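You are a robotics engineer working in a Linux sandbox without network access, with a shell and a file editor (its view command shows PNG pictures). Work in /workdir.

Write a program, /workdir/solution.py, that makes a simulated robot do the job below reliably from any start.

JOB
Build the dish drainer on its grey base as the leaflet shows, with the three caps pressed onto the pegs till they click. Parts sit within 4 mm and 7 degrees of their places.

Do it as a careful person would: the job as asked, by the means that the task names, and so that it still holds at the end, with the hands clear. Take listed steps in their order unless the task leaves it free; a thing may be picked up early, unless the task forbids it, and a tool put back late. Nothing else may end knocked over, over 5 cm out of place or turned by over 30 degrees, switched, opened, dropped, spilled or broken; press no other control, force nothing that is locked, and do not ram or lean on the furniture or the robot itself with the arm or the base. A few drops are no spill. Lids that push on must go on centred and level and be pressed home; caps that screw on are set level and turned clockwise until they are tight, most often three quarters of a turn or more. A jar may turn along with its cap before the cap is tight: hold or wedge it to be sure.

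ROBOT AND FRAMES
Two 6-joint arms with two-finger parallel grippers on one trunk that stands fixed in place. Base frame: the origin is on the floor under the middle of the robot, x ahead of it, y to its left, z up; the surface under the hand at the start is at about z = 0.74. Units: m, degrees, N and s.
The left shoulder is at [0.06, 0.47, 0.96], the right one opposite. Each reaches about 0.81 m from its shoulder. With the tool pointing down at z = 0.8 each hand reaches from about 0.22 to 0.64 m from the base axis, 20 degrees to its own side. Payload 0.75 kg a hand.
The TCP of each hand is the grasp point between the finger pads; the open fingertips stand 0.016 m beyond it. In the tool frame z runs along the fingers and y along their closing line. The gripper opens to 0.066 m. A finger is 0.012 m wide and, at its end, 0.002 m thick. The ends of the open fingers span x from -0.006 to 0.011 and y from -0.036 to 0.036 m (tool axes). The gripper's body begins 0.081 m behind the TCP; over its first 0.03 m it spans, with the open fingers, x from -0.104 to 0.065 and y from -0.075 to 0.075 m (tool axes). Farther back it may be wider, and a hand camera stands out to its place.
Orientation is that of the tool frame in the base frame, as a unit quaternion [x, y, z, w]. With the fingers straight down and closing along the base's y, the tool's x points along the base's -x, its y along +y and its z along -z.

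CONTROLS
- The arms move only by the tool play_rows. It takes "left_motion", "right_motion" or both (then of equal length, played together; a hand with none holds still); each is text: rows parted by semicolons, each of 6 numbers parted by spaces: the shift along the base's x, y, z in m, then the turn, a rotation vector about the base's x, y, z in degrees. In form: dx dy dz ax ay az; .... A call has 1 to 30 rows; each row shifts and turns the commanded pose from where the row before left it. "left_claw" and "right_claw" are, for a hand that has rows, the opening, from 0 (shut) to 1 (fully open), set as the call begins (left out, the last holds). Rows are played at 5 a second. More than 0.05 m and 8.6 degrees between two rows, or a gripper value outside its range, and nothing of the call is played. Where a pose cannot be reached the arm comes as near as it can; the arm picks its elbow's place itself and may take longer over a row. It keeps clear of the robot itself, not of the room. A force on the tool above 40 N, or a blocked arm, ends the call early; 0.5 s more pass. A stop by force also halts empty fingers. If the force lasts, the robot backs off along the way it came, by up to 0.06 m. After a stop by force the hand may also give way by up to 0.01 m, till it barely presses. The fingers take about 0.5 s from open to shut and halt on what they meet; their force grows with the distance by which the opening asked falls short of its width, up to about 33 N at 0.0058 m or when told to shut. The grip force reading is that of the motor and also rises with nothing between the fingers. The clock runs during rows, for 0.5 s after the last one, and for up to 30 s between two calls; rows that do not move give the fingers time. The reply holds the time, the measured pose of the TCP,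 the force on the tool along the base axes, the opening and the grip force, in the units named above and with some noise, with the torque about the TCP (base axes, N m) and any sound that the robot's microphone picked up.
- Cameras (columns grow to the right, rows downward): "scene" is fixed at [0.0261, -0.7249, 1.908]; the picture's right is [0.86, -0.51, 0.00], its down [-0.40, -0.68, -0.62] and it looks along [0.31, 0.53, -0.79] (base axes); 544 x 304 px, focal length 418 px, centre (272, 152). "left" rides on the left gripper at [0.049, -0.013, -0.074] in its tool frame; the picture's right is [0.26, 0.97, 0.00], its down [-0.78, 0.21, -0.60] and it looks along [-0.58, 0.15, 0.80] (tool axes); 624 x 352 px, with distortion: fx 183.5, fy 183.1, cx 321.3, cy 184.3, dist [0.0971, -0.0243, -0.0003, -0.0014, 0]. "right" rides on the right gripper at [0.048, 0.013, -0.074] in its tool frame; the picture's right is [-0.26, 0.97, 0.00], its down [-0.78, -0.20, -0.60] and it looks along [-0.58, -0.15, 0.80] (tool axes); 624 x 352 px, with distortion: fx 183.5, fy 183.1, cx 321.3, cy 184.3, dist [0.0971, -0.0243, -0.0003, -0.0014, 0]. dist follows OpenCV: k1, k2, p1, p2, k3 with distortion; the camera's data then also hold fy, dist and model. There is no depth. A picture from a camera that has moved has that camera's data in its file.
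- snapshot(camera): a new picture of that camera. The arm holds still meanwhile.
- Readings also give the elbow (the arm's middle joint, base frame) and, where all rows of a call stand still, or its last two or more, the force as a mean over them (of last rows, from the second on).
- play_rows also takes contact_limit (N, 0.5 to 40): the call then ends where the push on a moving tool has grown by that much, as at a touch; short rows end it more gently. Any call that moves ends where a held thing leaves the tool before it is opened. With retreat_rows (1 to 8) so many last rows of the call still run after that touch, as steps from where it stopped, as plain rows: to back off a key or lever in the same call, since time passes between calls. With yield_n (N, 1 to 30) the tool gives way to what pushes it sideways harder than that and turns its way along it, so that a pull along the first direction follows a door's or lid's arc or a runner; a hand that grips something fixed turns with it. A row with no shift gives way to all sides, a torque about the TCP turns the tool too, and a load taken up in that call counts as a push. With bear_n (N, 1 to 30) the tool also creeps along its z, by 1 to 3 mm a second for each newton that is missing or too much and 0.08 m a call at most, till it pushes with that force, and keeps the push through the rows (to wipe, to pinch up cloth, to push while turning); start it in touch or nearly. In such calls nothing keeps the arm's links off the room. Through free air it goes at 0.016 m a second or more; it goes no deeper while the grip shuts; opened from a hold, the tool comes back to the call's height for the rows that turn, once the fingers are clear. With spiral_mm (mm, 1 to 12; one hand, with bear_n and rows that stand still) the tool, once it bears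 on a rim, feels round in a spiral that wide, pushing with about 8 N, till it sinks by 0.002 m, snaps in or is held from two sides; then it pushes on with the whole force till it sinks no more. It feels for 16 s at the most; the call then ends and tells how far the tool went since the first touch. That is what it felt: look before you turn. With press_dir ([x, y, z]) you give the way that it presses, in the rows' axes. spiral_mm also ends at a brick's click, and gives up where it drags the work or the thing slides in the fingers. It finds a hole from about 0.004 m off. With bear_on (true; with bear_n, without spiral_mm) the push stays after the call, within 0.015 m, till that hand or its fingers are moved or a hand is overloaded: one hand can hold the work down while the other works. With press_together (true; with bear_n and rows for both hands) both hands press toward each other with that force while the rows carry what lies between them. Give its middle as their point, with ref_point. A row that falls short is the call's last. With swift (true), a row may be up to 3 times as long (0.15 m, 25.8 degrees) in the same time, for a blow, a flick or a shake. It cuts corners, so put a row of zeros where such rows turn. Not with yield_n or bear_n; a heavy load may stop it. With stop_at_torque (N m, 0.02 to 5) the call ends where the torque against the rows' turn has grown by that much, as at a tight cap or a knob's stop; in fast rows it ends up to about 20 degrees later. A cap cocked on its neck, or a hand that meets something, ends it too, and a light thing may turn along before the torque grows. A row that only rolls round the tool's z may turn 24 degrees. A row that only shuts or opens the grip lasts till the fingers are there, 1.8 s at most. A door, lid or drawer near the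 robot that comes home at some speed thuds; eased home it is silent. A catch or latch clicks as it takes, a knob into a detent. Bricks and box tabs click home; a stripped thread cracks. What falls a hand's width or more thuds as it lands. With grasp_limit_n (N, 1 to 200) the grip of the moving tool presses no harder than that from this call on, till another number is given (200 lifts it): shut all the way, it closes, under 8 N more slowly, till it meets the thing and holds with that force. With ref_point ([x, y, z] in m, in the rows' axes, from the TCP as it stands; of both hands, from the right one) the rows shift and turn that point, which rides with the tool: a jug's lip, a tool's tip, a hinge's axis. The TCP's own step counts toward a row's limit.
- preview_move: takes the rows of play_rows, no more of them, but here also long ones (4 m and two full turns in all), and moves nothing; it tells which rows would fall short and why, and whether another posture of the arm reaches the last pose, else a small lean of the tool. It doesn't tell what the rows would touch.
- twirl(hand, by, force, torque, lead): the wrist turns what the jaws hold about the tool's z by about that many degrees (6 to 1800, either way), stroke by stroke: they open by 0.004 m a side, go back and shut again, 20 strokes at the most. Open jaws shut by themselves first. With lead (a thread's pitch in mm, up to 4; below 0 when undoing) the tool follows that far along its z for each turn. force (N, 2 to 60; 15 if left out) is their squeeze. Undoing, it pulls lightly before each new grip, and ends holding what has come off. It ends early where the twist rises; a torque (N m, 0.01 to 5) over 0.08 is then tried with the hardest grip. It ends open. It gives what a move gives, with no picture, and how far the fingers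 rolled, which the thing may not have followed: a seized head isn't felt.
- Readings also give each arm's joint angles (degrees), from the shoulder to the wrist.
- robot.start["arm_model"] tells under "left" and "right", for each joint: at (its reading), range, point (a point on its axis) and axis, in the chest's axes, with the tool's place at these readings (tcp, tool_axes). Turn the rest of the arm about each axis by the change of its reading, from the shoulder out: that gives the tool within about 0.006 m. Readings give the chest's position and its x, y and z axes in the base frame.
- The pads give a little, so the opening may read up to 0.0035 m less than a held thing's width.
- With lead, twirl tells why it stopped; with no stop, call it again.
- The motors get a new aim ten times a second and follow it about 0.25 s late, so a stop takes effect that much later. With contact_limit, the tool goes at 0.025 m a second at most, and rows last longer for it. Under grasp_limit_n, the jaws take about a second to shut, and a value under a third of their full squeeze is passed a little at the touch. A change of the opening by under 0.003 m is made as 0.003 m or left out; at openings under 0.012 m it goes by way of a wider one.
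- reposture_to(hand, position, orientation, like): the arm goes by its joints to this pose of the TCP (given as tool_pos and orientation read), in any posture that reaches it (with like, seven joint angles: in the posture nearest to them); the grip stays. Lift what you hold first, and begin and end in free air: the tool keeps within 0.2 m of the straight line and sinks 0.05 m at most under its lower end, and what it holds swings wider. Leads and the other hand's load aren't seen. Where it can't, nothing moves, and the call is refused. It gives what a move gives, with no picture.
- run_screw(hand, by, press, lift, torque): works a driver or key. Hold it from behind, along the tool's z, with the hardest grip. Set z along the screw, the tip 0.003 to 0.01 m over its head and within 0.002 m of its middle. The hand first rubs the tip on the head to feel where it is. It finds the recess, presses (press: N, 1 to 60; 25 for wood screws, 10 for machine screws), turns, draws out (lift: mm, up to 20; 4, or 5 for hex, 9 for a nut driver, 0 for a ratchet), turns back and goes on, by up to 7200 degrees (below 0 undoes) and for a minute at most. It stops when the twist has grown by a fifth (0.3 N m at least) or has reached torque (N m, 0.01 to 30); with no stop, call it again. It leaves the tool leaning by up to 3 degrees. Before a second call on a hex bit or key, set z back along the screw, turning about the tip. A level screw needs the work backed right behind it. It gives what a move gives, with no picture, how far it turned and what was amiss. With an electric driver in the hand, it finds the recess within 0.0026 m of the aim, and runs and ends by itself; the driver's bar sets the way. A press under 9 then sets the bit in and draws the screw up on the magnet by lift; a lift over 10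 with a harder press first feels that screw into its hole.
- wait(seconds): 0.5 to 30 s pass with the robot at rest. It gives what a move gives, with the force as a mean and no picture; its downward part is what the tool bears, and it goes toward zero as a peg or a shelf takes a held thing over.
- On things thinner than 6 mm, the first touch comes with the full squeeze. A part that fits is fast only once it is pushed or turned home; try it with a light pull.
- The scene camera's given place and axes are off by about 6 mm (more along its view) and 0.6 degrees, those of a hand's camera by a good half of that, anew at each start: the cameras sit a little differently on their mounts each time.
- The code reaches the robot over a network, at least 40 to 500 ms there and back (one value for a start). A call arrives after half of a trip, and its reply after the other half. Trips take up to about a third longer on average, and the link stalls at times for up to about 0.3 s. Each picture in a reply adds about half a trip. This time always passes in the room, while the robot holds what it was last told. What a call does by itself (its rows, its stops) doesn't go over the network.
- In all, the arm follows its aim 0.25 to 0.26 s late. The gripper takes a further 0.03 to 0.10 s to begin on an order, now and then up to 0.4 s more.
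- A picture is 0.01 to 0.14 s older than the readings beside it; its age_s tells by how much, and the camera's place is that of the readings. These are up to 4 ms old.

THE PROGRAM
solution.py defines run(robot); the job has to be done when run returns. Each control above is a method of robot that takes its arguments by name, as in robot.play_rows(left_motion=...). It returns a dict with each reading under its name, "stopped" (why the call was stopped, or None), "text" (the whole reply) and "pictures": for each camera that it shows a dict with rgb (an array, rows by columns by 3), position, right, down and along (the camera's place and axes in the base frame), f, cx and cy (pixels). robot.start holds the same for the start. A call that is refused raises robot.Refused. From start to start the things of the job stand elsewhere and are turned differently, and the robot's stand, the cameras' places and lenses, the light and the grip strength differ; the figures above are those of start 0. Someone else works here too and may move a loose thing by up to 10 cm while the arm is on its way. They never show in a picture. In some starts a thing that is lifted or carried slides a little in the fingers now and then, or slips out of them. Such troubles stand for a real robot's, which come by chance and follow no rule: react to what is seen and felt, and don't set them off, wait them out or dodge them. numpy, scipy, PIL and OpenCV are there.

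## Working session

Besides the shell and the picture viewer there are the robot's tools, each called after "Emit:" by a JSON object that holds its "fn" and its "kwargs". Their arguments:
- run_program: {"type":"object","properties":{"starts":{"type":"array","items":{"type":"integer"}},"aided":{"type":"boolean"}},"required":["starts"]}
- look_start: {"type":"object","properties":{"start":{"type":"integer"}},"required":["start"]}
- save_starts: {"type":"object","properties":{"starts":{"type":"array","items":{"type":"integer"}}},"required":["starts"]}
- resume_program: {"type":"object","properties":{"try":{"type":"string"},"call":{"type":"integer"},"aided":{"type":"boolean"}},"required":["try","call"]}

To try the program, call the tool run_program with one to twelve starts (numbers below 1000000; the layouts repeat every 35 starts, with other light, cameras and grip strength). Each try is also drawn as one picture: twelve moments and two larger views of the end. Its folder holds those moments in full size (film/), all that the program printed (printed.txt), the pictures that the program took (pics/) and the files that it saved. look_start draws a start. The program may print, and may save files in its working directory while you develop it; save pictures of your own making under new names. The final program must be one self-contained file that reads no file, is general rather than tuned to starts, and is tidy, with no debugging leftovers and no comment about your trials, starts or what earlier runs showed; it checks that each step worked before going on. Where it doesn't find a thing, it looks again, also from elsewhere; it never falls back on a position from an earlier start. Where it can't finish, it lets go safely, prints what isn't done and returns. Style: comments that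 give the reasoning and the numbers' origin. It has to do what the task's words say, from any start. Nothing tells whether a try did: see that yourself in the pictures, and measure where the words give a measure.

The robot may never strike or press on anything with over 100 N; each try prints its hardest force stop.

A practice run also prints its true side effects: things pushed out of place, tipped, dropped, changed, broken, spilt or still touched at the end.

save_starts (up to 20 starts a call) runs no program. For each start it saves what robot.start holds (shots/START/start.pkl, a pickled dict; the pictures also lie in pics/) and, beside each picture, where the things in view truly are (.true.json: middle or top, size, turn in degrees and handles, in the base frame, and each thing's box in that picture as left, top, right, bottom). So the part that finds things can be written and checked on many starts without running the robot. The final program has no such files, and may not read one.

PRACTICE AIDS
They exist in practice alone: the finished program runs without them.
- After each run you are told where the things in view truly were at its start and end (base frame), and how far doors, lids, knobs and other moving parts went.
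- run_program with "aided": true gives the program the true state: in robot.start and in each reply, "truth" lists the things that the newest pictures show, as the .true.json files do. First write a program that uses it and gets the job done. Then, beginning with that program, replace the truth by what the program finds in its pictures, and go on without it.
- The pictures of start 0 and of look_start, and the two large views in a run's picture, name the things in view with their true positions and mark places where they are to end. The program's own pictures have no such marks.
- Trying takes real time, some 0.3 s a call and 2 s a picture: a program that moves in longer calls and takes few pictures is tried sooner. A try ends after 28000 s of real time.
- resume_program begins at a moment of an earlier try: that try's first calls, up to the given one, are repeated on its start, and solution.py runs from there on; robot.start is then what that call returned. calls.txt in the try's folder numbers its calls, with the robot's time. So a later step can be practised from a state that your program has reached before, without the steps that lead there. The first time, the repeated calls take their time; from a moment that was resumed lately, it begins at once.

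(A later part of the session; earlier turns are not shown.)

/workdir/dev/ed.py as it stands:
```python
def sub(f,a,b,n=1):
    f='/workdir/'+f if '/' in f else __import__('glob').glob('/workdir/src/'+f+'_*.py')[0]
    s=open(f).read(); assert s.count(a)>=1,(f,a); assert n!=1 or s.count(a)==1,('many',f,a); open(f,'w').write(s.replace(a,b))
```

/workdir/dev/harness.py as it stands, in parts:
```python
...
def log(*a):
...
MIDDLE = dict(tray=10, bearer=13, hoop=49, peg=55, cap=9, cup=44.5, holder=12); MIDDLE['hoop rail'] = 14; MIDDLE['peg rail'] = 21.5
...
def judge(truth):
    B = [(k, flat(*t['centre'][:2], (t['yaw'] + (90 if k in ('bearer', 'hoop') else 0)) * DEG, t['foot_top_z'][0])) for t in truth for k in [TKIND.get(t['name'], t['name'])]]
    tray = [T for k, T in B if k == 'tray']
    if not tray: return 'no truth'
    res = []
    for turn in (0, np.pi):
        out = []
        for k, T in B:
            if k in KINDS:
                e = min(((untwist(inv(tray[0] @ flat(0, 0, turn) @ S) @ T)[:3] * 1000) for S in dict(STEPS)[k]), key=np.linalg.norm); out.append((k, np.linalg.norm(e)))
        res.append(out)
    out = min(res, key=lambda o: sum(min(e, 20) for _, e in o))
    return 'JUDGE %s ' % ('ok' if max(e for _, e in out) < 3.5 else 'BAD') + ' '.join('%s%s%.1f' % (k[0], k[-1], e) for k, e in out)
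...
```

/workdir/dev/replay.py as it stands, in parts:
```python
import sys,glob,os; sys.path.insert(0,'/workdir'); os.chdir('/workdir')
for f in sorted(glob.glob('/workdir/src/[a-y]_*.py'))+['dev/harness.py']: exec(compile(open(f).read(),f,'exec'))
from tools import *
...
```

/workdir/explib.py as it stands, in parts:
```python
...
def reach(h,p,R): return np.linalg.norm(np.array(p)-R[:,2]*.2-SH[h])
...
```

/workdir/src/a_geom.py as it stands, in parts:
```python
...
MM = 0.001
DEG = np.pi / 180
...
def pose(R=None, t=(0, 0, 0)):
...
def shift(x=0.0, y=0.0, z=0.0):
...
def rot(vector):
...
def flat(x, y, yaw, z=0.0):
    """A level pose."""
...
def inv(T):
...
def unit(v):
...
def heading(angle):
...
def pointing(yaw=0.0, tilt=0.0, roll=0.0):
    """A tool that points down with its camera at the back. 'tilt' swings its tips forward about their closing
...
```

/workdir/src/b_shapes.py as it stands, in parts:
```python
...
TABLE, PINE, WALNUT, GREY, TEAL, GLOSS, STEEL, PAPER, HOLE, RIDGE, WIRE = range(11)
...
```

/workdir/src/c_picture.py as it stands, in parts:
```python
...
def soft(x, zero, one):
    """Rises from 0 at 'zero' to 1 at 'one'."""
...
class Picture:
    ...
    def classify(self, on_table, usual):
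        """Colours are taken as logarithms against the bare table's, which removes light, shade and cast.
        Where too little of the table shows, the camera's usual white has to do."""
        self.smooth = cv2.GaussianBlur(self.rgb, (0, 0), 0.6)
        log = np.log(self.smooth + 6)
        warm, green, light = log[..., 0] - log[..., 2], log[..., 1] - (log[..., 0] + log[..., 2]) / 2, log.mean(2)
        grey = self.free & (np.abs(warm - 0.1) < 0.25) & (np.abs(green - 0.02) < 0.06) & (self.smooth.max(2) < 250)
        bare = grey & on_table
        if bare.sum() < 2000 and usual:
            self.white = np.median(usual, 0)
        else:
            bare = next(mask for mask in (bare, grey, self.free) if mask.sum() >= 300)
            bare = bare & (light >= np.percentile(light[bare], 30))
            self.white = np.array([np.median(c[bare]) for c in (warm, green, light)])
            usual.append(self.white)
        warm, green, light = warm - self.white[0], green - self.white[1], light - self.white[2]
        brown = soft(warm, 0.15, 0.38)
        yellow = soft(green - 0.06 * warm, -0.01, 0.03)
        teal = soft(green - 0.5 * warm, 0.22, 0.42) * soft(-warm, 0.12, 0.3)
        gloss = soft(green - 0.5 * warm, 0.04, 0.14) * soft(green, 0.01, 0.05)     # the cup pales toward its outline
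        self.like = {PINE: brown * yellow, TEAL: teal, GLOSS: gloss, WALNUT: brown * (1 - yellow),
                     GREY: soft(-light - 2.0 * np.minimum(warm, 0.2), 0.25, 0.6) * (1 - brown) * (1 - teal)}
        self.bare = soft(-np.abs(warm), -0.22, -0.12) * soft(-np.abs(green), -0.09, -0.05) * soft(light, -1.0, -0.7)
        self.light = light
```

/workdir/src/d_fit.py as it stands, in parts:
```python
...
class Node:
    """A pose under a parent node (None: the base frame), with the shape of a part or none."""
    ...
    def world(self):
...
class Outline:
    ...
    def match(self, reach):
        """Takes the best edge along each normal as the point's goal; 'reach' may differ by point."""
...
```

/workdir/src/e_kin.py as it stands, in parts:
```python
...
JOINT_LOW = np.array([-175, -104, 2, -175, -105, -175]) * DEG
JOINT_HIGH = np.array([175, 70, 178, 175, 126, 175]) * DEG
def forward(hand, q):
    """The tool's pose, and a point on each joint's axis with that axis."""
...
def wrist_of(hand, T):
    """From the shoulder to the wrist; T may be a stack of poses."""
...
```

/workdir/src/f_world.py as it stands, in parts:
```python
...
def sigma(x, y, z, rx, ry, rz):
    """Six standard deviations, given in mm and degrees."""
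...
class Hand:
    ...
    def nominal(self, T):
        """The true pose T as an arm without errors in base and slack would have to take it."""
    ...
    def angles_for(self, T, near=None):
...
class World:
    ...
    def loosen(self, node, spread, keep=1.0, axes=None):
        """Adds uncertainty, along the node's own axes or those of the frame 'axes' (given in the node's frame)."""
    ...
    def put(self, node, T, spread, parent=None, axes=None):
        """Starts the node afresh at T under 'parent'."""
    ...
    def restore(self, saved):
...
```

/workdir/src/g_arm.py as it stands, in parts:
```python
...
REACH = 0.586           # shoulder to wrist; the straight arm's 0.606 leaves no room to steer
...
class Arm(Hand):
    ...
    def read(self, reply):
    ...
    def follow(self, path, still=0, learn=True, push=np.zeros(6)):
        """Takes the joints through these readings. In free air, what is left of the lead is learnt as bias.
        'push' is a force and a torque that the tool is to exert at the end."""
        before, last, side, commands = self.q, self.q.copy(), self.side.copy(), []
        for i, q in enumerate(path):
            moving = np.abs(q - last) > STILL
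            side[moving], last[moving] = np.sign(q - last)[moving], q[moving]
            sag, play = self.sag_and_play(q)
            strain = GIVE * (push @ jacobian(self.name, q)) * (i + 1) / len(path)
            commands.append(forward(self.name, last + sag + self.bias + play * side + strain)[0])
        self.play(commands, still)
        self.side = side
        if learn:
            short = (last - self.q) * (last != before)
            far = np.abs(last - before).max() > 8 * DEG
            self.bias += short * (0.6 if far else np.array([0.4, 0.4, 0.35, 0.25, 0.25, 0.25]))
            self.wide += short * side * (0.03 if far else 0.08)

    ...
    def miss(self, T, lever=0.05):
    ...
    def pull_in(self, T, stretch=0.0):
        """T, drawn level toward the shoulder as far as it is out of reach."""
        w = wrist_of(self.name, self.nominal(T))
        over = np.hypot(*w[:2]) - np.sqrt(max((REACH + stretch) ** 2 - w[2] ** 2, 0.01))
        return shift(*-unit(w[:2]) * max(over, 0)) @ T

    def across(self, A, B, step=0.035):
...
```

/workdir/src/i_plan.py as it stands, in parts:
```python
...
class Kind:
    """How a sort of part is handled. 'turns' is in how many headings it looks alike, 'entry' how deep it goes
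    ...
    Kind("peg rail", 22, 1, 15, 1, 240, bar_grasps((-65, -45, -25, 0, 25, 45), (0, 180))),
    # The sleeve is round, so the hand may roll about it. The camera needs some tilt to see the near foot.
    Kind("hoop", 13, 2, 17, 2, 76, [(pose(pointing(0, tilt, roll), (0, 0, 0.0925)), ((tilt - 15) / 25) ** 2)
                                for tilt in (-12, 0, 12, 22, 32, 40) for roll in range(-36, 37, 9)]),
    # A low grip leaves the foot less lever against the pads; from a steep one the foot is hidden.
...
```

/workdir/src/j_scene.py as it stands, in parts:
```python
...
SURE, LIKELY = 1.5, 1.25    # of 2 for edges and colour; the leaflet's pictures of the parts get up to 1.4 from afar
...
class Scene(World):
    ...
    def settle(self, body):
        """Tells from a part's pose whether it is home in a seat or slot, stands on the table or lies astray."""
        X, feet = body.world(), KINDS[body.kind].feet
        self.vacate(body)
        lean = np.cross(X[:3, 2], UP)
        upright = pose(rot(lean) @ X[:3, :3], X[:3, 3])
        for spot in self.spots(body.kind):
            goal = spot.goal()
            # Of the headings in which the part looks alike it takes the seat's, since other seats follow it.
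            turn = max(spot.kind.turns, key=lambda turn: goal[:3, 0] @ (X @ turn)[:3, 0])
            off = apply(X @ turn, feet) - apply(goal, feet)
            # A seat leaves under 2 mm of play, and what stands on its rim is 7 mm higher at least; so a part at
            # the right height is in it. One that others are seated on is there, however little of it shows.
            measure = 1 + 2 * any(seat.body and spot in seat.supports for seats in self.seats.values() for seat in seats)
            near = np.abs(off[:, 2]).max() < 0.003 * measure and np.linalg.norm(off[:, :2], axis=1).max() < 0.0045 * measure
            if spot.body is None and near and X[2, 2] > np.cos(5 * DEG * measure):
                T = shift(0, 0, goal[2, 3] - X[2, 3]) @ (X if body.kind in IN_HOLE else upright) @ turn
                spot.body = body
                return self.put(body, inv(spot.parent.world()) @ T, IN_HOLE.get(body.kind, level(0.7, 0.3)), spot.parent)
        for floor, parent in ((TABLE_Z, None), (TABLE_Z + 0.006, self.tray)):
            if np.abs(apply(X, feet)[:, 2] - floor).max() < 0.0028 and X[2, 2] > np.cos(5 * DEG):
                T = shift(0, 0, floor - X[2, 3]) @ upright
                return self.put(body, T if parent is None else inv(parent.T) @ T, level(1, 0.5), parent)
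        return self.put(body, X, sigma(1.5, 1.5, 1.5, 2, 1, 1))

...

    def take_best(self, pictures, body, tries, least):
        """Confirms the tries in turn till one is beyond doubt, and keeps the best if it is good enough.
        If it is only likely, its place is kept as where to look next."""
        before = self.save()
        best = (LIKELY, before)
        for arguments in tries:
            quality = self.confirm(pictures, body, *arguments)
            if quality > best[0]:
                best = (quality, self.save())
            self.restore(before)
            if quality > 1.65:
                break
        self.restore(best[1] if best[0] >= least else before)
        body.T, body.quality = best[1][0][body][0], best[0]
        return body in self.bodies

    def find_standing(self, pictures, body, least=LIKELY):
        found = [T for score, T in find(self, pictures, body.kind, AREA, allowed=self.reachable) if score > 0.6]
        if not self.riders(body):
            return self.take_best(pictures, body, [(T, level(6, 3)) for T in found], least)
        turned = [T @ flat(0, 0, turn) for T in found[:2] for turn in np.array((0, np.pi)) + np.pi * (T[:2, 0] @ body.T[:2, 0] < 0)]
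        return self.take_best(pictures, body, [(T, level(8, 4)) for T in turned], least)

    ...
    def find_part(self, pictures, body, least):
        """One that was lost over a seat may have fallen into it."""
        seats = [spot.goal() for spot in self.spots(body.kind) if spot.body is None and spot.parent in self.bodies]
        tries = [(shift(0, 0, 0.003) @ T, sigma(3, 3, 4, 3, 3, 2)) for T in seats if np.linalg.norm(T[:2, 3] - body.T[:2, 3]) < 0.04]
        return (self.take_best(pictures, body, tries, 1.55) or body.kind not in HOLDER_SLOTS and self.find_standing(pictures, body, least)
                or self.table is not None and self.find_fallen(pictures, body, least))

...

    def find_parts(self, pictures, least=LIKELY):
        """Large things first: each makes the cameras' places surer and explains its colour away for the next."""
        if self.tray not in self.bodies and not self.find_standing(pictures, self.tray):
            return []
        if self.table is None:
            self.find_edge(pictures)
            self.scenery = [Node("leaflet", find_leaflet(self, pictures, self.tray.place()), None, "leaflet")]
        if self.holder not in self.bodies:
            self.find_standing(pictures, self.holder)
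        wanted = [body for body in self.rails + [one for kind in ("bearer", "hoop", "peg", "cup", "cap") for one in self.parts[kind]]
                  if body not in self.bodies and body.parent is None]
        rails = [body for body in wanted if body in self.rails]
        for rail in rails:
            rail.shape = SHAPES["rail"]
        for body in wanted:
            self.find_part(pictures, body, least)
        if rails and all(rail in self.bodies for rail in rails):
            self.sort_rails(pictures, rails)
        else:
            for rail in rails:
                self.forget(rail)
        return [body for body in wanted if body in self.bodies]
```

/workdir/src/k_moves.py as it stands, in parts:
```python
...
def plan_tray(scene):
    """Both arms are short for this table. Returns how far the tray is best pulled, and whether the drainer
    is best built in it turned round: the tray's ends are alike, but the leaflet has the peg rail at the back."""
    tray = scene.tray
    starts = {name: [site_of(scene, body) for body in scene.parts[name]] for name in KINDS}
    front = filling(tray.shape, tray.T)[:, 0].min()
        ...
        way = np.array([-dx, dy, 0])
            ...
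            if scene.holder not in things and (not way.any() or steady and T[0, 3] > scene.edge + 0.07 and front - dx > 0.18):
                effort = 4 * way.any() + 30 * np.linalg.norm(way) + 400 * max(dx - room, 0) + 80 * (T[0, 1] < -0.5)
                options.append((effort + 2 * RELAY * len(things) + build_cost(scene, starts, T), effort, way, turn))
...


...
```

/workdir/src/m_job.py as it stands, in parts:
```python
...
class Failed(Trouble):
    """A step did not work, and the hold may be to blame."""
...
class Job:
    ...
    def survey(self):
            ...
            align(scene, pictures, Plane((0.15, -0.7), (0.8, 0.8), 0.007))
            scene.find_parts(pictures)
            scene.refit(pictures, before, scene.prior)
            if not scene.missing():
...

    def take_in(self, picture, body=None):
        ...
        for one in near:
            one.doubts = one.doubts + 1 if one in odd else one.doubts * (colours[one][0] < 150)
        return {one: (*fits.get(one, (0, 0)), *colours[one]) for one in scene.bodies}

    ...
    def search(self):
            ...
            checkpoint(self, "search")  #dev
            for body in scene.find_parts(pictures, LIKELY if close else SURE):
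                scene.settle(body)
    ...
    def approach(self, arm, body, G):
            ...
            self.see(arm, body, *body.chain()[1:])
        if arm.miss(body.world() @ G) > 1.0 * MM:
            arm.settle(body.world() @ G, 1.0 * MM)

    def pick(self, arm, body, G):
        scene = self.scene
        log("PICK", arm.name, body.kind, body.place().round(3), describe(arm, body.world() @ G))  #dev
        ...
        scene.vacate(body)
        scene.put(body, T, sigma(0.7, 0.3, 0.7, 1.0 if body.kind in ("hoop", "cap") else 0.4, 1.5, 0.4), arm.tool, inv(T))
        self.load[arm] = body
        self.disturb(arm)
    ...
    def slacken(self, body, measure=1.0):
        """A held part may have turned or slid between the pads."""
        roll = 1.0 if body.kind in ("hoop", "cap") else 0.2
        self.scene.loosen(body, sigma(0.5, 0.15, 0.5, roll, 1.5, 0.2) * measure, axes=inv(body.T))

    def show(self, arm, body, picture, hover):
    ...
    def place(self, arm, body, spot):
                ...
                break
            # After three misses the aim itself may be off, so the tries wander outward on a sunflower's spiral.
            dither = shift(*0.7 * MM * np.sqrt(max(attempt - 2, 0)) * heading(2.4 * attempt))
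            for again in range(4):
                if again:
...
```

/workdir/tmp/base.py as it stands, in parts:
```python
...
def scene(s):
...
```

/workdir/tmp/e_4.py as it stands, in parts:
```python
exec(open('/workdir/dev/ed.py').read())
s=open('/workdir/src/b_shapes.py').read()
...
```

```bash
cd /workdir; cat > tmp/h2.py <<'E'
import re,glob,sys,collections,pickle,numpy as np
from scipy.spatial.transform import Rotation
rows=[]
for f in sorted(glob.glob(sys.argv[1] if len(sys.argv)>1 else '/workdir/runs/03[2-9]_*/log.txt')):
    cur=None
    try: L={l[0]:l[3] for l in pickle.load(open(f.replace('log.txt','log.pkl'),'rb'))}
    except Exception: continue
    for l in open(f):
        m=re.match(r'(\d+) PLACE (\w+) (hoop rail|peg rail|\w+) \[(.*?)\] reach (\S+) lean (\d+) q456 (\S+) (\S+) (\S+)',l)
        if m:
            cur=dict(f=f.split('/')[3],hand=m[2],n=int(m[1]),kind=m[3],reach=float(m[5]),tries=0,sd=None,last=None); rows.append(cur)
        m=re.match(r'(\d+)   plunge (\[.*?\]) (\S+) (\d) \[(.*?)\] F .* sd \[(.*?)\]',l)
        if m and cur and int(m[1]) in L:
            if m[2]!=cur['last']: cur['tries']+=1; cur['last']=m[2]
            if cur['sd'] is None:
                cur['sd']=max(map(float,m[6].split())); R=Rotation.from_quat(L[int(m[1])][cur['hand']+'_orientation']).as_matrix()
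                hx=np.cross(R[:,1],[0,0,1.]); hx/=np.linalg.norm(hx); hx*=np.sign(hx@R[:,0]); cur['tilt']=np.degrees(np.arcsin(-R[:,2]@hx)); cur['roll']=np.degrees(np.arcsin(R[2,1]))
r=[x for x in rows if x['kind']=='hoop' and x['tries']]
for lo,hi in ((-50,-36),(-36,-27),(-27,-17),(-17,-6),(-6,6),(6,17),(17,27),(27,36),(36,50)):
    s=[x for x in r if lo<=x['tilt']<hi]
    if s: print(lo,hi,len(s),sorted(collections.Counter(x['tries'] for x in s).items()),'sd',sorted(x['sd'] for x in s))
E
python3 tmp/h2.py; grep -n "def pointing" -A8 src/a_geom.py
```

```text
-6 6 5 [(1, 5)] sd [0.4, 0.4, 0.4, 0.5, 0.5]
6 17 50 [(1, 41), (2, 9)] sd [0.2, 0.2, 0.3, 0.3, 0.3, 0.3, 0.3, 0.3, 0.3, 0.3, 0.3, 0.3, 0.3, 0.3, 0.3, 0.3, 0.3, 0.3, 0.3, 0.3, 0.3, 0.3, 0.3, 0.3, 0.3, 0.3, 0.3, 0.3, 0.3, 0.3, 0.3, 0.4, 0.4, 0.4, 0.4, 0.4, 0.4, 0.4, 0.4, 0.4, 0.4, 0.4, 0.4, 0.4, 0.4, 0.4, 0.4, 0.4, 0.5, 0.6]
17 27 33 [(1, 20), (2, 7), (4, 2), (7, 1), (9, 3)] sd [0.2, 0.2, 0.2, 0.3, 0.3, 0.3, 0.3, 0.3, 0.3, 0.3, 0.4, 0.4, 0.4, 0.4, 0.5, 0.6, 0.7, 0.7, 0.8, 0.9, 0.9, 1.0, 1.0, 1.0, 1.0, 1.0, 1.0, 1.0, 1.1, 1.1, 1.2, 1.3, 1.6]
27 36 11 [(1, 8), (2, 1), (4, 2)] sd [0.2, 0.3, 0.4, 0.9, 0.9, 0.9, 1.0, 1.0, 1.1, 1.1, 1.4]
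36 50 1 [(1, 1)] sd [0.8]
78:def pointing(yaw=0.0, tilt=0.0, roll=0.0):
79-    """A tool that points down with its camera at the back. 'tilt' swings its tips forward about their closing
80-    line, 'roll' swings them to the left, and 'yaw' then turns it all about the upright. In degrees."""
81-    return rot(UP * yaw * DEG) @ rot([roll * DEG, 0, 0]) @ rot([0, -tilt * DEG, 0]) @ np.diag([-1.0, 1, -1])
```

```bash
cd /workdir; cat > tmp/h3.py <<'E'
import re,glob,sys,collections,pickle,numpy as np
np.set_printoptions(suppress=True,precision=2)
for kind in ('hoop','peg','cap','cup','bearer','hoop rail'):
  S=collections.defaultdict(list)
  for f in sorted(glob.glob('/workdir/runs/03[3-9]_*/log.txt')):
    st=None
    for l in open(f):
        if '  shut' in l: st='lift'; continue
        if ' PLACE ' in l: st='carried'; continue
        if 'plunge' in l: st='bumped'; continue
        if re.match(r'\d+   (down|press|END)',l) or 'TROUBLE' in l: st=None
        m=re.match(r'\d+    see \[.*?\] '+kind+r' \[(.*?)\]',l)
        if m and st: S[st].append([float(v) for v in m[1].split()]); st='again'
  for k,v in S.items():
    v=np.abs(np.array(v)); print(kind,k,len(v),'p68',np.percentile(v,68,axis=0),'p95',np.percentile(v,95,axis=0))
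E
python3 tmp/h3.py; n=$(grep -n "not where it was" runs/036_start67/log.txt | head -1 | cut -d: -f1); sed -n "$((n-6)),$((n+1))p" runs/036_start67/log.txt | cut -c1-220; grep -n "TROUBLE" -B2 runs/036_start67/log.txt | cut -c1-220 | tail -8
```

```text
hoop lift 111 p68 [0.5  0.3  0.2  0.18 0.2  0.1 ] p95 [0.9  1.1  0.5  0.7  0.55 0.4 ]
hoop carried 83 p68 [0.6 0.4 0.1 0.3 0.3 0.1] p95 [1.09 1.49 0.29 0.99 0.6  0.3 ]
hoop again 261 p68 [0.2  0.1  0.   0.1  0.1  0.08] p95 [0.5 0.4 0.1 0.2 0.3 0.1]
hoop bumped 56 p68 [0.64 0.8  0.1  0.44 0.4  0.2 ] p95 [1.3  1.5  0.3  0.9  0.75 0.43]
peg lift 77 p68 [0.5 0.4 0.1 0.3 0.4 0. ] p95 [1.42 1.12 0.5  0.8  0.92 0.  ]
peg again 106 p68 [0.  0.  0.  0.  0.1 0. ] p95 [0.2  0.18 0.1  0.18 0.2  0.  ]
peg carried 39 p68 [0.28 0.2  0.1  0.2  0.2  0.  ] p95 [0.41 0.51 0.2  0.42 0.51 0.  ]
peg bumped 13 p68 [0.22 0.12 0.   0.12 0.2  0.  ] p95 [1.12 0.38 0.1  0.44 0.76 0.  ]
cap lift 85 p68 [0.1 0.3 0.2 0.2 0.1 0. ] p95 [0.4  0.68 0.58 0.5  0.4  0.  ]
cap again 94 p68 [0.  0.  0.  0.1 0.1 0. ] p95 [0.1  0.1  0.13 0.3  0.3  0.1 ]
cap carried 46 p68 [0.1 0.1 0.1 0.1 0.1 0. ] p95 [0.1 0.1 0.1 0.3 0.3 0.1]
cap bumped 2 p68 [0.34 0.27 0.17 0.4  0.71 0.07] p95 [0.39 0.29 0.2  0.48 0.87 0.1 ]
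cup lift 30 p68 [0.6 0.2 0.2 0.2 0.4 0. ] p95 [1.1  1.35 0.3  1.   0.75 0.  ]
cup again 29 p68 [0. 0. 0. 0. 0. 0.] p95 [0.06 0.   0.   0.06 0.   0.  ]
cup carried 10 p68 [0.1  0.21 0.1  0.11 0.1  0.  ] p95 [0.15 0.55 0.15 0.4  0.1  0.  ]
bearer lift 59 p68 [0.3  0.1  0.24 0.1  0.2  0.2 ] p95 [0.6  0.21 0.6  0.2  0.5  0.4 ]
bearer carried 64 p68 [0.1  0.   0.1  0.08 0.1  0.  ] p95 [0.3  0.1  0.4  0.18 0.38 0.1 ]
bearer again 84 p68 [0. 0. 0. 0. 0. 0.] p95 [0.18 0.   0.2  0.1  0.1  0.  ]
bearer bumped 15 p68 [0.1  0.   0.1  0.05 0.15 0.1 ] p95 [0.23 0.1  0.23 0.1  0.33 0.1 ]
hoop rail lift 50 p68 [0.3 0.1 0.2 0.1 0.1 0.1] p95 [0.45 0.2  0.55 0.2  0.3  0.25]
hoop rail carried 54 p68 [0.1 0.  0.1 0.1 0.1 0. ] p95 [0.43 0.1  0.23 0.1  0.94 0.1 ]
hoop rail again 52 p68 [0. 0. 0. 0. 0. 0.] p95 [0.1  0.   0.1  0.04 0.   0.  ]
hoop rail bumped 3 p68 [0.   0.   0.   0.04 0.   0.  ] p95 [0.   0.   0.   0.09 0.   0.  ]
164   END [0.1 -0. -0.9 -0.2 -0.1 -0.2]
164 CK hoop rail t None
164 route hoop rail 0.7
164 PICK left hoop rail [0.39 0.287 0.74] reach 0.377 lean 0 q456 0 38 -29
168    see [-0.2 -0.2 0.1] hoop rail [-0. 0. 0. -0. -0. -0.] 49/0.03 c0.15 T(43 -22 -0 y1.4 t0) tray T(-1 0 0 y-0.5 t0) ODD hoop rail 49/0.03 c7384/0.15
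168    WIDE [39.38 0.43] [-6.9 21.3 0. -0. -0. -1.8]
168 TROUBLE the hoop rail is not where it was
168 CK trouble t None
135:168 TROUBLE the hoop rail is not where it was
--
151-190    see [0. 0.1 -0.2] hoop rail [0. -0. 0. 0. -0. 0.] 38/0.09 c1.00 T(-1 -2 -3 y-0.5 t-28) tray T(-1 -0 0 y-0.4 t0) ODD hoop rail 38/0.09 c16616/1.00
152-190    WIDE [37.54 0.36] [9.3 -1. 0. 0. -0. -0.1]
153:190 TROUBLE the hoop rail is not where it was
154-190 CK trouble t None
155-191   !! stopped in row 3 (left hand): the held thing left the tool; the commanded pose is now the measured one
156:191 TROUBLE stopped in row 3 (left hand): the held thing left the tool; the commanded pose is now the measured one
```

```bash
cd /workdir; cat > tmp/h4.py <<'E'
import re,glob,sys
for f in sorted(glob.glob(sys.argv[1])):
    picks=0; out=[]; kind=None; st=None
    for l in open(f):
        m=re.match(r'(\d+) PICK (\w+) (hoop rail|peg rail|\w+)',l)
        if m: picks+=1; kind=m[3]; st='approach'
        if '  shut' in l: st='lift'
        if ' PLACE ' in l: st='carry'
        if 'plunge' in l or ' down ' in l: st='set'
        if ' END ' in l: st='free'
        m=re.match(r'(\d+) TROUBLE (.*)',l)
        if m and 'does not go in' not in l and 'out of reach' not in l: out.append('%s#%d %s/%s: %s'%(m[1],picks,kind,st,re.sub(r'stopped in row \d+ \(\w+ hand\): |; the commanded.*|the | is| where it was','',m[2])[:28]))
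        m=re.match(r'(\d+)    WIDE \[.*?\] \[(.*?)\]',l)
        if m and st in ('lift','carry') and max(abs(float(v)) for v in m[2].split()[:3])>1.5: out.append('%s#%d %s slide'%(m[1],picks,kind))
    print(f.split('/')[-2],picks,' | '.join(out[:5]))
E
python3 tmp/h4.py '/workdir/runs/03[26]_*/log.txt'; ls runs | grep 033 | tr '\n' ' '
```

```text
032_start35 23 64#1 cap/set: cap not | 220#5 hoop rail/carry: bearer not | 975#23 cap/carry: tray not | 1008#23 cap/carry: not found: tray, bearer, bea
032_start36 4 
032_start37 23 104#2 bearer slide | 106#2 bearer slide | 108#2 bearer slide | 243#6 peg rail/free: peg rail not home | 285#7 peg rail/free: peg rail not home
032_start38 22 54#1 bearer slide | 58#1 bearer slide | 83#2 bearer/carry: held thing left tool | 130#4 bearer/approach: bearer not | 153#5 bearer slide
032_start39 7 165#4 bearer slide | 343#6 hoop rail/carry: bearer not | 483#7 hoop rail/set: tray not | 517#7 hoop rail/set: not found: tray, bearer, bea
032_start40 26 98#2 bearer slide | 127#4 bearer/approach: bearer not | 151#5 bearer/approach: bearer not | 183#6 bearer/approach: force on tool passed its lim | 201#7 bearer/lift: bearer not between fingers
032_start41 30 193#6 bearer/approach: bearer not | 221#7 bearer slide | 1370#16 hoop rail/carry: bearer not | 1399#16 hoop rail/free: hoop rail not home | 1439#17 hoop rail/free: hoop rail not home
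032_start42 22 122#3 bearer/approach: force on tool passed its lim | 383#11 hoop slide | 423#12 hoop slide | 470#13 hoop slide | 565#15 hoop slide
032_start43 3 
032_start44 33 1116#13 hoop rail/free: hoop rail not home | 1746#19 hoop rail/set: bearer not | 1804#20 hoop rail/set: bearer not | 2063#22 hoop rail/set: bearer not | 2732#28 hoop rail/set: bearer not
032_start45 8 135#3 bearer slide | 199#4 hoop rail/free: hoop rail not home | 391#8 hoop/set: hoop not | 468#8 hoop/set: not found: hoop
032_start46 3 
036_start56 8 175#4 bearer slide | 287#7 peg rail/carry: peg rail has slipped out | 312#8 peg rail/approach: peg rail not
036_start57 19 
036_start58 26 90#2 hoop rail slide | 492#13 hoop slide | 699#18 peg slide
036_start59 20 295#8 peg rail slide | 362#9 hoop slide | 401#10 hoop slide | 470#12 hoop slide | 709#18 cap slide
036_start60 24 225#5 hoop rail slide | 576#13 peg slide | 605#14 peg slide | 674#16 peg slide
036_start61 17 120#2 bearer slide | 124#2 bearer slide
036_start62 13 144#3 bearer slide | 149#3 bearer/carry: tray not | 163#3 bearer/carry: tray not | 177#3 bearer/carry: tray not | 191#3 bearer/carry: tray not
036_start63 19 78#1 bearer slide | 176#4 hoop rail slide | 261#7 peg rail slide | 332#9 hoop slide | 570#16 cap slide
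036_start64 19 163#3 bearer slide | 412#10 hoop slide
036_start65 21 590#14 peg slide
036_start66 18 424#9 hoop slide | 528#11 hoop slide
036_start67 19 168#3 hoop rail/approach: hoop rail not | 190#4 hoop rail/approach: hoop rail not | 191#4 hoop rail/approach: held thing left tool | 317#8 hoop slide | 322#8 hoop slide
033_start47 033_start48 033_start49 033_start50 033_start51 033_start52 033_start53 033_start54 033_start55 033_start71 033_start78 033_start81 
```

```bash
cd /workdir; python3 tmp/h4.py '/workdir/runs/033_*/log.txt' | cut -c1-250; python3 tmp/h4.py '/workdir/runs/0[23][0-1]_*/log.txt' | grep -i "left tool\|slipped" | cut -c1-250;  grep -l "left the tool" runs/*/log.txt | tr '\n' ' '; cat dev/drop.py; sed -n 150,239p src/h_find.py
```

```text
033_start47 15 
033_start48 7 75#1 bearer slide | 81#1 bearer slide | 104#2 bearer/lift: held thing left tool | 136#3 bearer slide | 169#4 bearer slide
033_start49 16 167#2 bearer slide | 184#2 bearer/free: bearer not home | 197#3 bearer slide | 252#4 hoop rail/free: hoop rail not home | 550#12 cap slide
033_start50 16 42#0 None/None: tray not | 357#7 hoop slide | 414#8 hoop slide
033_start51 15 44#0 None/None: tray not | 257#5 hoop rail slide | 341#7 hoop slide
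033_start52 18 140#2 bearer/lift: held thing left tool | 262#6 peg rail slide | 672#16 peg/approach: peg not | 759#16 peg/approach: not found: peg | 838#17 peg/approach: holder not
033_start53 3 44#1 cap/approach: cap not | 73#2 cap slide
033_start54 17 666#15 cap slide | 741#17 peg slide
033_start55 15 48#0 None/None: tray's rim not between finge | 57#0 None/None: tray not | 561#13 cap slide
033_start71 19 165#4 hoop rail/carry: bearer not | 177#4 hoop rail/carry: bearer not | 223#5 peg rail slide | 412#8 hoop slide | 414#8 hoop slide
033_start78 15 183#3 hoop rail/free: hoop rail not home | 241#5 hoop rail slide
033_start81 14 75#1 bearer slide | 79#1 bearer slide
runs/030_start22/log.txt runs/032_start38/log.txt runs/033_start48/log.txt runs/033_start52/log.txt runs/036_start67/log.txt class Dropped(Exception): pass
def fly_and_drop(job, arm, T, fraction):
    through = arm.through
    def cut(poses, still=0, learn=True):
        if len(poses) > 1 and np.linalg.norm(poses[-1][:2, 3] - poses[0][:2, 3]) > 0.02:
            k = max(1, min(len(poses), int(round(fraction * len(poses)))))
            through(poses[:k]); arm.claw = min(1, (arm.gap + 0.02) / FULL_GAP); through(poses[k:k + 2] or poses[-1:], 3); raise Dropped()
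        through(poses, still, learn)
    arm.through = cut
    try: job.travel(arm, T); arm.grip(arm.gap + 0.02, 5)
    except (Dropped, Stopped): pass
    finally: del arm.through
def drop_one(job, kind, fraction):
    scene = job.scene
    body, legs = next_route(scene, kind)
    hand, G, spot = legs[0]; arm = job.arms[hand]
    job.pick(arm, body, G)
    T = arm.pull_in(shift(0, 0, spot.entry + 0.03) @ spot.goal() @ job.best_turn(arm, body, spot) @ inv(body.T))
    fly_and_drop(job, arm, T, fraction)
    scene.lose(body); job.load[arm] = None
    log('DROP', kind, fraction, body.place().round(3))
    checkpoint(job, 'drop ' + kind)
    pictures = job.look_round(body.place())
    for p in pictures: job.take_in(p)
    clues = Clues(scene, pictures, SHAPES[kind])
    found = sorted([clues.best_pose(p) for p in clues.peaks(body.place()[:2] - 0.2, body.place()[:2] + 0.2)], key=lambda f: -f[0])
    log('FOUND', [(round(float(s), 2), X[:3, 3].round(3).tolist()) for s, X in found])
    if found:
        X = found[0][1]; place = apply(X, SHAPES[kind].skin().mean(0))
        azimuth = np.arctan2(*(place - SHOULDER[arm.name])[1::-1])
        for aside, yaw in ((180, 0), (-90, 55), (90, -55)):
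            job.take_in(job.view(arm, place + 0.03 * heading(azimuth + aside * DEG), azimuth / DEG + yaw, 0.17))
        scene.put(body, X, sigma(2, 2, 2, 3, 3, 3))
    log('DROPEND', kind); checkpoint(job, 'dropend')
    scene.parts[kind].remove(body)
def experiment(self):
    random = np.random.default_rng(int(1e4 * self.arms['left'].q[0]) % 1000)
    scene = self.scene
    def guarded(f, *a):
        for i in range(4):
            try:
                if i: self.recover()
                return f(*a)
            except (Trouble, Stopped) as e: log('TROUBLE', e); checkpoint(self, 'trouble')
        raise GiveUp('too many')
    def some(name, n):
        while sum(s.body is not None for s in scene.seats[name]) < n:
            checkpoint(self, name); body, legs = next_route(scene, name)
            if not legs: raise GiveUp('no way ' + name)
            self.carry(body, legs)
    try:
        self.survey(); checkpoint(self, 'survey'); guarded(self.set_tray)
        for name, n in (('bearer', 2), ('hoop rail', 2), ('peg rail', 1), ('hoop', 2)): guarded(some, name, n)
        for kind in ('hoop', 'peg', 'cap', 'hoop', 'cap', 'cup', 'peg'):
            try: guarded(drop_one, self, kind, random.uniform(0.15, 1.1))
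            except (GiveUp, IndexError) as e: log('SKIP', kind, repr(e))
    except GiveUp as e: log('GIVEUP', e)
Job.run = experiment
def best_views(world, pictures, body, count):
    """The pictures that show most of the body."""
    shown = []
    for picture in pictures:
        world.pose_hands(picture)
        C = picture.hand.camera.world()
        X = apply(inv(C) @ body.world(), body.shape.P)
        uv, inside = picture.project(X)
        inside[inside] = picture.free[tuple(uv[inside, ::-1].astype(int).T)]
        shown.append(inside.mean() * (C[2, 3] - TABLE_Z) / (X * X).sum(1).mean())
    world.pose_hands()
    return [pictures[i] for i in np.argsort(shown)[::-1][:count] if shown[i] > 0.3 * max(shown)]


def colour_share(world, pictures, body):
    """Which share of what should show of the body has its colour; each picture that shows it has one vote."""
    seen = [world.support(picture)[body] for picture in pictures]
    shares = [share for pixels, share in seen if pixels >= 12]
    return np.mean(shares) if shares else 0.0


def hole_contrast(world, pictures, shape, T):
    """How much darker than the wood beside them the pictures are where a rail at T would have its holes."""
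    contrasts = []
    for picture in pictures:
        world.pose_hands(picture)
        for hole in shape.holes:
            points = hole + np.array([(0, 0, 0), (-0.012, 0, 0), (0.012, 0, 0)])
            uv, inside = picture.project(apply(inv(picture.hand.camera.world()) @ T, points))
            if inside.all() and picture.free[tuple(uv[:, ::-1].astype(int).T)].all():
                light = ndimage.map_coordinates(picture.light, uv[:, ::-1].T, order=1)
                contrasts.append(np.clip(light[1:].min() - light[0], -0.1, 0.3))
    world.pose_hands()
    return np.sum(contrasts) / (len(contrasts) + 1)


class Clues:
    """Where pictures show a part's colour that no known body explains (1), cannot tell (0) or show another (-1).
    From these a part is found that lies anyhow, as after a fall."""

    def __init__(self, world, pictures, shape):
        self.shape, self.views = shape, []
        alike = (TEAL, GLOSS, PAPER) if shape.material in (TEAL, GLOSS) else (shape.material, PAPER)
        for picture in pictures:
            depth, material, _ = (a.reshape(-1, (picture.width + 1) // 2) for a in world.render(picture))
            value = 2 * soft(picture.like[shape.material], 0.1, 0.6) - 1
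            explained = picture.full_size(ndimage.binary_dilation(np.isin(material, alike))) > 0
            value = (np.where(explained, np.minimum(value, 0), value) * picture.free).astype(np.float32)
            self.views.append((picture, inv(picture.hand.camera.world()), value, np.minimum(depth, 9).astype(np.float32)))
        world.pose_hands()

    def at(self, points, blur=0.0):
        """The mean clue for rows of points. 'blur' (px) lets a colour count from that far off."""
        total = np.zeros(points.shape[:2], np.float32)
        for picture, C, value, depth in self.views:
            X = apply(C, points)
            uv, seen = picture.look_up(X)
            if blur:
                value = cv2.GaussianBlur(cv2.dilate(value, np.ones((int(blur) | 1,) * 2, np.uint8)), (0, 0), blur / 2)
            seen &= cv2.remap(depth, uv / 2, None, cv2.INTER_NEAREST) > X[..., 2] - 0.003
            total += cv2.remap(value, uv, None, cv2.INTER_LINEAR) * seen
        return np.where(points[..., 2] < TABLE_Z - 0.002, -1, total / len(self.views))

    def peaks(self, low, high, count=3):
        """The likeliest places between two corners of the table, up to the drainer's height."""
        plane, heights = Plane(low, high, 0.005), TABLE_Z + np.arange(0.006, 0.13, 0.005)
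        clues = np.stack([self.at(np.dstack([plane.xy, np.full(plane.size, z)])) for z in heights], -1)
        clues = ndimage.gaussian_filter(np.maximum(clues, 0), 0.7, mode="nearest")
        peaks = np.argwhere((clues == ndimage.maximum_filter(clues, 9)) & (clues > 0.08))
        peaks = peaks[np.argsort(-clues[tuple(peaks.T)])[:count]]
        return [np.r_[plane.xy[i, j], heights[k]] for i, j, k in peaks]

    def best_pose(self, place):
        """Breeds poses that touch the place till the part's skin lies on its colour in all pictures.
        Returns the best with its mean clue."""
        random, skin = np.random.default_rng(0), self.shape.skin()
        middle = skin.mean(0)
        skin = skin - middle
        size = np.linalg.norm(skin, axis=1).max()
        turns = Rotation.random(3000, random)
        places = place - turns.apply(skin[random.integers(len(skin), size=len(turns))])
        for step, blur in zip(np.geomspace(0.1 * size + 0.003, 0.0005, 10), (9, 7, 5, 5, 3, 3, 0, 0, 0, 0)):
            score = self.at(places[:, None] + skin @ turns.as_matrix().swapaxes(1, 2), blur).mean(1)
            order = np.argsort(-score)
            best = score[order[0]], pose(turns[order[0]].as_matrix(), places[order[0]]) @ shift(*-middle)
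            parents = order[np.arange(600) % 30]
            noise = step * random.normal(size=(2, 600, 3)) * (np.arange(600) >= 30)[:, None]
            levers = np.sqrt((skin ** 2).sum(1).mean() - (skin ** 2).mean(0))
            turns, places = turns[parents] * Rotation.from_rotvec(0.7 * noise[0] / levers), places[parents] + noise[1]
        return best
```

```bash
cd /workdir; cat > tmp/e1.py <<'E'
exec(open('/workdir/dev/ed.py').read())
sub('c', '''        self.like = {PINE: brown * yellow, TEAL: teal, GLOSS: gloss, WALNUT: brown * (1 - yellow),
                     GREY: soft(-light - 2.0 * np.minimum(warm, 0.2), 0.25, 0.6) * (1 - brown) * (1 - teal)}''',
'''        shade = max(np.median(usual, 0)[2] - self.white[2] - 0.1, 0)      # all the table that shows may lie in the hand's shadow
        self.like = {PINE: brown * yellow, TEAL: teal, GLOSS: gloss, WALNUT: brown * (1 - yellow),
                     GREY: soft(shade - light - 2.0 * np.minimum(warm, 0.2), 0.25, 0.6) * (1 - brown) * (1 - teal)}''')
sub('m', '''            one.doubts = one.doubts + 1 if one in odd else one.doubts * (colours[one][0] < 150)''',
'''            if colours[one][0] > 150:
                one.doubts = (one.doubts + 1) * (one in odd)''')
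sub('g', '''        """T, drawn level toward the shoulder as far as it is out of reach."""
        w = wrist_of(self.name, self.nominal(T))
        over = np.hypot(*w[:2]) - np.sqrt(max((REACH + stretch) ** 2 - w[2] ** 2, 0.01))
        return shift(*-unit(w[:2]) * max(over, 0)) @ T
''', '''        """T, leant as far as the wrist cannot bend, and drawn level toward the shoulder as far as it is out of reach."""
        for _ in range(4):
            w = wrist_of(self.name, self.nominal(T))
            over = np.hypot(*w[:2]) - np.sqrt(max((REACH + stretch) ** 2 - w[2] ** 2, 0.01))
            T = shift(*-unit(w[:2]) * max(over, 0)) @ T
            q = self.angles_for(T)
            if q[4] < JOINT_HIGH[4] - 3 * DEG:
                break
            T = pose(rot(forward(self.name, q)[2][4] * 0.7 * (JOINT_HIGH[4] - 4 * DEG - q[4])) @ T[:3, :3], T[:3, 3])
        return T
''')
sub('g', '''            commands.append(forward(self.name, last + sag + self.bias + play * side + strain)[0])''',
'''            command = last + sag + self.bias + play * side + strain
            commands.append(forward(self.name, np.clip(command, JOINT_LOW, JOINT_HIGH))[0])''')
sub('k', '400 * max(dx - room, 0)', '700 * max(dx - room, 0)')
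sub('i', '''    # The sleeve is round, so the hand may roll about it. The camera needs some tilt to see the near foot.
    Kind("hoop", 13, 2, 17, 2, 76, [(pose(pointing(0, tilt, roll), (0, 0, 0.0925)), ((tilt - 15) / 25) ** 2)
                                for tilt in (-12, 0, 12, 22, 32, 40) for roll in range(-36, 37, 9)]),''',
'''    # The sleeve is round, so the hand may roll about it. Over 20 degrees of tilt, one foot is out of the picture.
    Kind("hoop", 13, 2, 17, 2, 76, [(pose(pointing(0, tilt, roll), (0, 0, 0.0925)), ((tilt - 12) / 25) ** 2 + 2.5 * (tilt > 20))
                                for tilt in (-12, 0, 10, 16, 24, 32, 40) for roll in range(-36, 37, 9)]),''')
sub('m', '''        scene.put(body, T, sigma(0.7, 0.3, 0.7, 1.0 if body.kind in ("hoop", "cap") else 0.4, 1.5, 0.4), arm.tool, inv(T))
''', '''        scene.put(body, T, sigma(0.5, 0.25, 0.5, 0.35, 0.3, 0.35), arm.tool, inv(T))
        self.slacken(body)
''')
sub('m', '''        roll = 1.0 if body.kind in ("hoop", "cap") else 0.2
        self.scene.loosen(body, sigma(0.5, 0.15, 0.5, roll, 1.5, 0.2) * measure, axes=inv(body.T))''',
'''        roll = 1.0 if body.kind in ("hoop", "cap") else 0.2
        pitch = 0.6 if body.kind in ("hoop", "peg") and measure <= 1 else 1.5     # these hang from their grip
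        self.scene.loosen(body, sigma(0.5, 0.15, 0.5, roll, pitch, 0.2) * measure, axes=inv(body.T))''')
sub('m', '''            # After three misses the aim itself may be off, so the tries wander outward on a sunflower's spiral.
            dither = shift(*0.7 * MM * np.sqrt(max(attempt - 2, 0)) * heading(2.4 * attempt))''',
'''            # After three misses the aim itself may be off, so the tries wander outward on a sunflower's spiral.
            wander = np.sqrt(max(attempt - 2, 0))
            dither = flat(*0.7 * MM * wander * heading(2.4 * attempt)[:2], 0.5 * DEG * wander * (-1) ** attempt * (body.kind == "hoop"))''')
# close search accepts a likely find only where it looked
sub('m', '''scene.find_parts(pictures, LIKELY if close else SURE):''', '''scene.find_parts(pictures, places[:close]):''')
sub('m', '''            scene.find_parts(pictures)
''', '''            scene.find_parts(pictures, None)
''')
s=open('/workdir/src/j_scene.py').read()
s=s.replace('''    def take_best(self, pictures, body, tries, least):
        """Confirms the tries in turn till one is beyond doubt, and keeps the best if it is good enough.
        If it is only likely, its place is kept as where to look next."""''','''    def take_best(self, pictures, body, tries, close):
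        """Confirms the tries in turn till one is beyond doubt, and keeps the best if it is sure. One that is only likely
        counts near the places looked at from 'close' by (anywhere if that is None); else it is where to look next."""''')
s=s.replace('''        self.restore(best[1] if best[0] >= least else before)
        body.T, body.quality = best[1][0][body][0], best[0]
''','''        T = best[1][0][body][0]
        near = close is None or any(np.linalg.norm(T[:3, 3] - place) < 0.15 for place in close)
        self.restore(best[1] if near or best[0] >= SURE else before)
        body.T, body.quality = T, best[0]
''')
s=s.replace('def find_standing(self, pictures, body, least=LIKELY)','def find_standing(self, pictures, body, close=None)').replace('def find_parts(self, pictures, least=LIKELY)','def find_parts(self, pictures, close)')
s=s.replace('tries, 1.55)','tries, [])').replace('least','close').replace('higher at close','higher at least')
open('/workdir/src/j_scene.py','w').write(s)
sub('m', '''        if arm.miss(body.world() @ G) > 1.0 * MM:
            arm.settle(body.world() @ G, 1.0 * MM)
''', '''        if arm.miss(body.world() @ G) > 1.0 * MM:
            arm.settle(body.world() @ G, 1.0 * MM)
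        if arm.miss(body.world() @ G) > 7 * MM:
            raise Failed("the hand does not get to the " + body.kind)
''')
sub('dev/harness.py', "t['foot_top_z'][0]))", "t['centre'][2] - MIDDLE.get(k, 0) * MM))")
E
python3 tmp/e1.py; grep -n "close" src/j_scene.py; cat tmp/p2.py; cat tmp/pall.sh; python3 -c "
import pickle;d=pickle.load(open('/workdir/dev/leaf.pkl','rb'));print(type(d),list(d)[:40]);print(d[list(d)[0]])"
```

```text
169:    def take_best(self, pictures, body, tries, close):
171:        counts near the places looked at from 'close' by (anywhere if that is None); else it is where to look next."""
182:        near = close is None or any(np.linalg.norm(T[:3, 3] - place) < 0.15 for place in close)
187:    def find_standing(self, pictures, body, close=None):
190:            return self.take_best(pictures, body, [(T, level(6, 3)) for T in found], close)
192:        return self.take_best(pictures, body, [(T, level(8, 4)) for T in turned], close)
194:    def find_fallen(self, pictures, body, close):
204:        return self.take_best(pictures, body, tries, close)
206:    def find_part(self, pictures, body, close):
210:        return (self.take_best(pictures, body, tries, []) or body.kind not in HOLDER_SLOTS and self.find_standing(pictures, body, close)
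211:                or self.table is not None and self.find_fallen(pictures, body, close))
224:    def find_parts(self, pictures, close):
239:            self.find_part(pictures, body, close)
from sv import *
import replay
CAPS0=1;EDGE={23:.362,3:.218,8:.219,34:.178,33:.361,32:.181,6:.318,27:.219}
CAPS={23:[(.43,-.07),(.48,-.09),(.48,-.34)],3:[(.39,-.27),(.29,-.45),(.55,-.09)],8:[(.36,-.16),(.34,-.36),(.6,-.1)],34:[(.346,-.166),(.219,-.455),(.314,-.341)],33:[(.445,-.245),(.445,-.165),(.395,-.035)],32:[(.22,-.1),(.59,-.255),(.42,-.4)],6:[(.35,.02),(.36,-.04),(.4,-.33)],27:[(.28,-.16),(.29,-.1),(.27,.04)]}
FULL=pickle.load(open('dev/full.pkl','rb'))
if FULL[17][1][2][0]>.7 or FULL[17][1][1][0]>.7: FULL[17]=(FULL[17][0],[(.238,-.09),(.312,-.202),(.408,-.386)])
class Rb: start=pickle.load(open('runs/034_start43/start.pkl','rb'))
def true_scene(s):
    w=Scene(); n={}; w.hands={h:Arm(w,h,Rb) for h in HANDS}
    B=[b for b in LAY[s] if b[0]!='cap']; tray=[T for k,T in B if k=='tray'][0]
    w.edge=FULL[s][0] if s in FULL else EDGE.get(s,tray[0,3]-.21)
    caps=FULL[s][1] if s in FULL else CAPS.get(s) or [T[:2,3] for k,T in LAY[s] if k=='cap'][:1]
    caps=list(caps)+[(w.edge+.04,y) for y in (-.5,-.44,-.56)][:3-len(caps)]
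    for k,T in B+[('cap',shift(*c,.74)) for c in caps]:
        b=w.parts[k][n.setdefault(k,0)]; n[k]+=1; w.put(b,T,level(1,1))
    for k,sl in w.slots.items():
        for b,x in zip(w.parts[k],sl): w.put(b,x.T,level(1,1),w.holder); x.body=b
    ys=np.concatenate([apply(b.world(),b.shape.P)[:,1] for b in w.bodies]); c=(ys.min()+ys.max()+2*tray[1,3])/4
    w.table=np.array([(w.edge,min(ys.min(),c-.55)),(tray[0,3]+.13,max(ys.max(),c+.55))]); return w
def simulate(s):
    w=true_scene(s); t=time.time(); LOG.clear(); way,turn=plan_tray(w); out=[LOG[-1][10:],'(%d)'%sum('rehears' in l for l in LOG)]; t1=time.time()-t
    if turn: w.turn_round(w.tray)
    for b in to_put_aside(w,way):
        c,leg=best_aside(w,b,way); out.append('aside %s %s'%(b.kind,leg and leg[2].T[:2,3].round(2)))
        if leg: w.imagine(b,leg[2])
    if way.any(): out.append('tow %.0f'%best_tow(w,way)[0]); w.tray.T=shift(*way)@w.tray.T
    out.append('T%s %d |'%(w.tray.T[:2,3].round(2),yaw_of(w.tray.T)/DEG)); last=None
    while w.unfilled():
        name=w.unfilled()[0]; c,b,legs=next_route(w,name)
        out.append((name[0]+name[-1]+':')*(name!=last)+('%.0f'%c+''.join(l[0].name[0].upper() for l in legs) if legs else 'FAIL')); last=name
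        if not legs: break
        w.imagine(b,legs[-1][2])
    print(s,*out,'%.0f+%.0fs'%(t1,time.time()-t-t1),flush=True); return w
if __name__=='__main__':
  for s in [int(a) for a in sys.argv[1:]] or range(35): simulate(s)
cd /workdir/tmp; export OMP_NUM_THREADS=1
python3 p2.py $(seq 0 2 34) > p2a.txt 2>&1 & python3 p2.py $(seq 1 2 34) > p2b.txt 2>&1; wait; cat p2a.txt p2b.txt | sort -n | sed 's/3.141592653589793/pi/' | cut -c1-230
<class 'dict'> [21, 22, 23, 24, 25, 26, 27, 28, 29, 30, 31, 32, 0, 1, 2, 3, 4, 5, 6, 7, 8, 9, 10, 11, 12, 13, 14, 15, 16, 17, 18, 19]
[[ 0.86272992 -0.08715574  0.49809735  0.70169812]
 [ 0.07547909  0.9961947   0.04357787  0.01036015]
 [-0.5         0.          0.8660254   0.715     ]
 [ 0.          0.          0.          1.        ]]
```

```bash
cd /workdir; python3 - <<'E'
s=open('tmp/p2.py').read()
s=s.replace("    ys=np.concatenate(","    if s in LEAF: w.scenery=[Node('leaflet',LEAF[s],None,'leaflet')]\n    ys=np.concatenate(").replace("class Rb:","LEAF=pickle.load(open('dev/leaf.pkl','rb'))\nclass Rb:")
open('tmp/p2.py','w').write(s)
E
timeout 570 bash tmp/pall.sh
```

```text
(no output)
```

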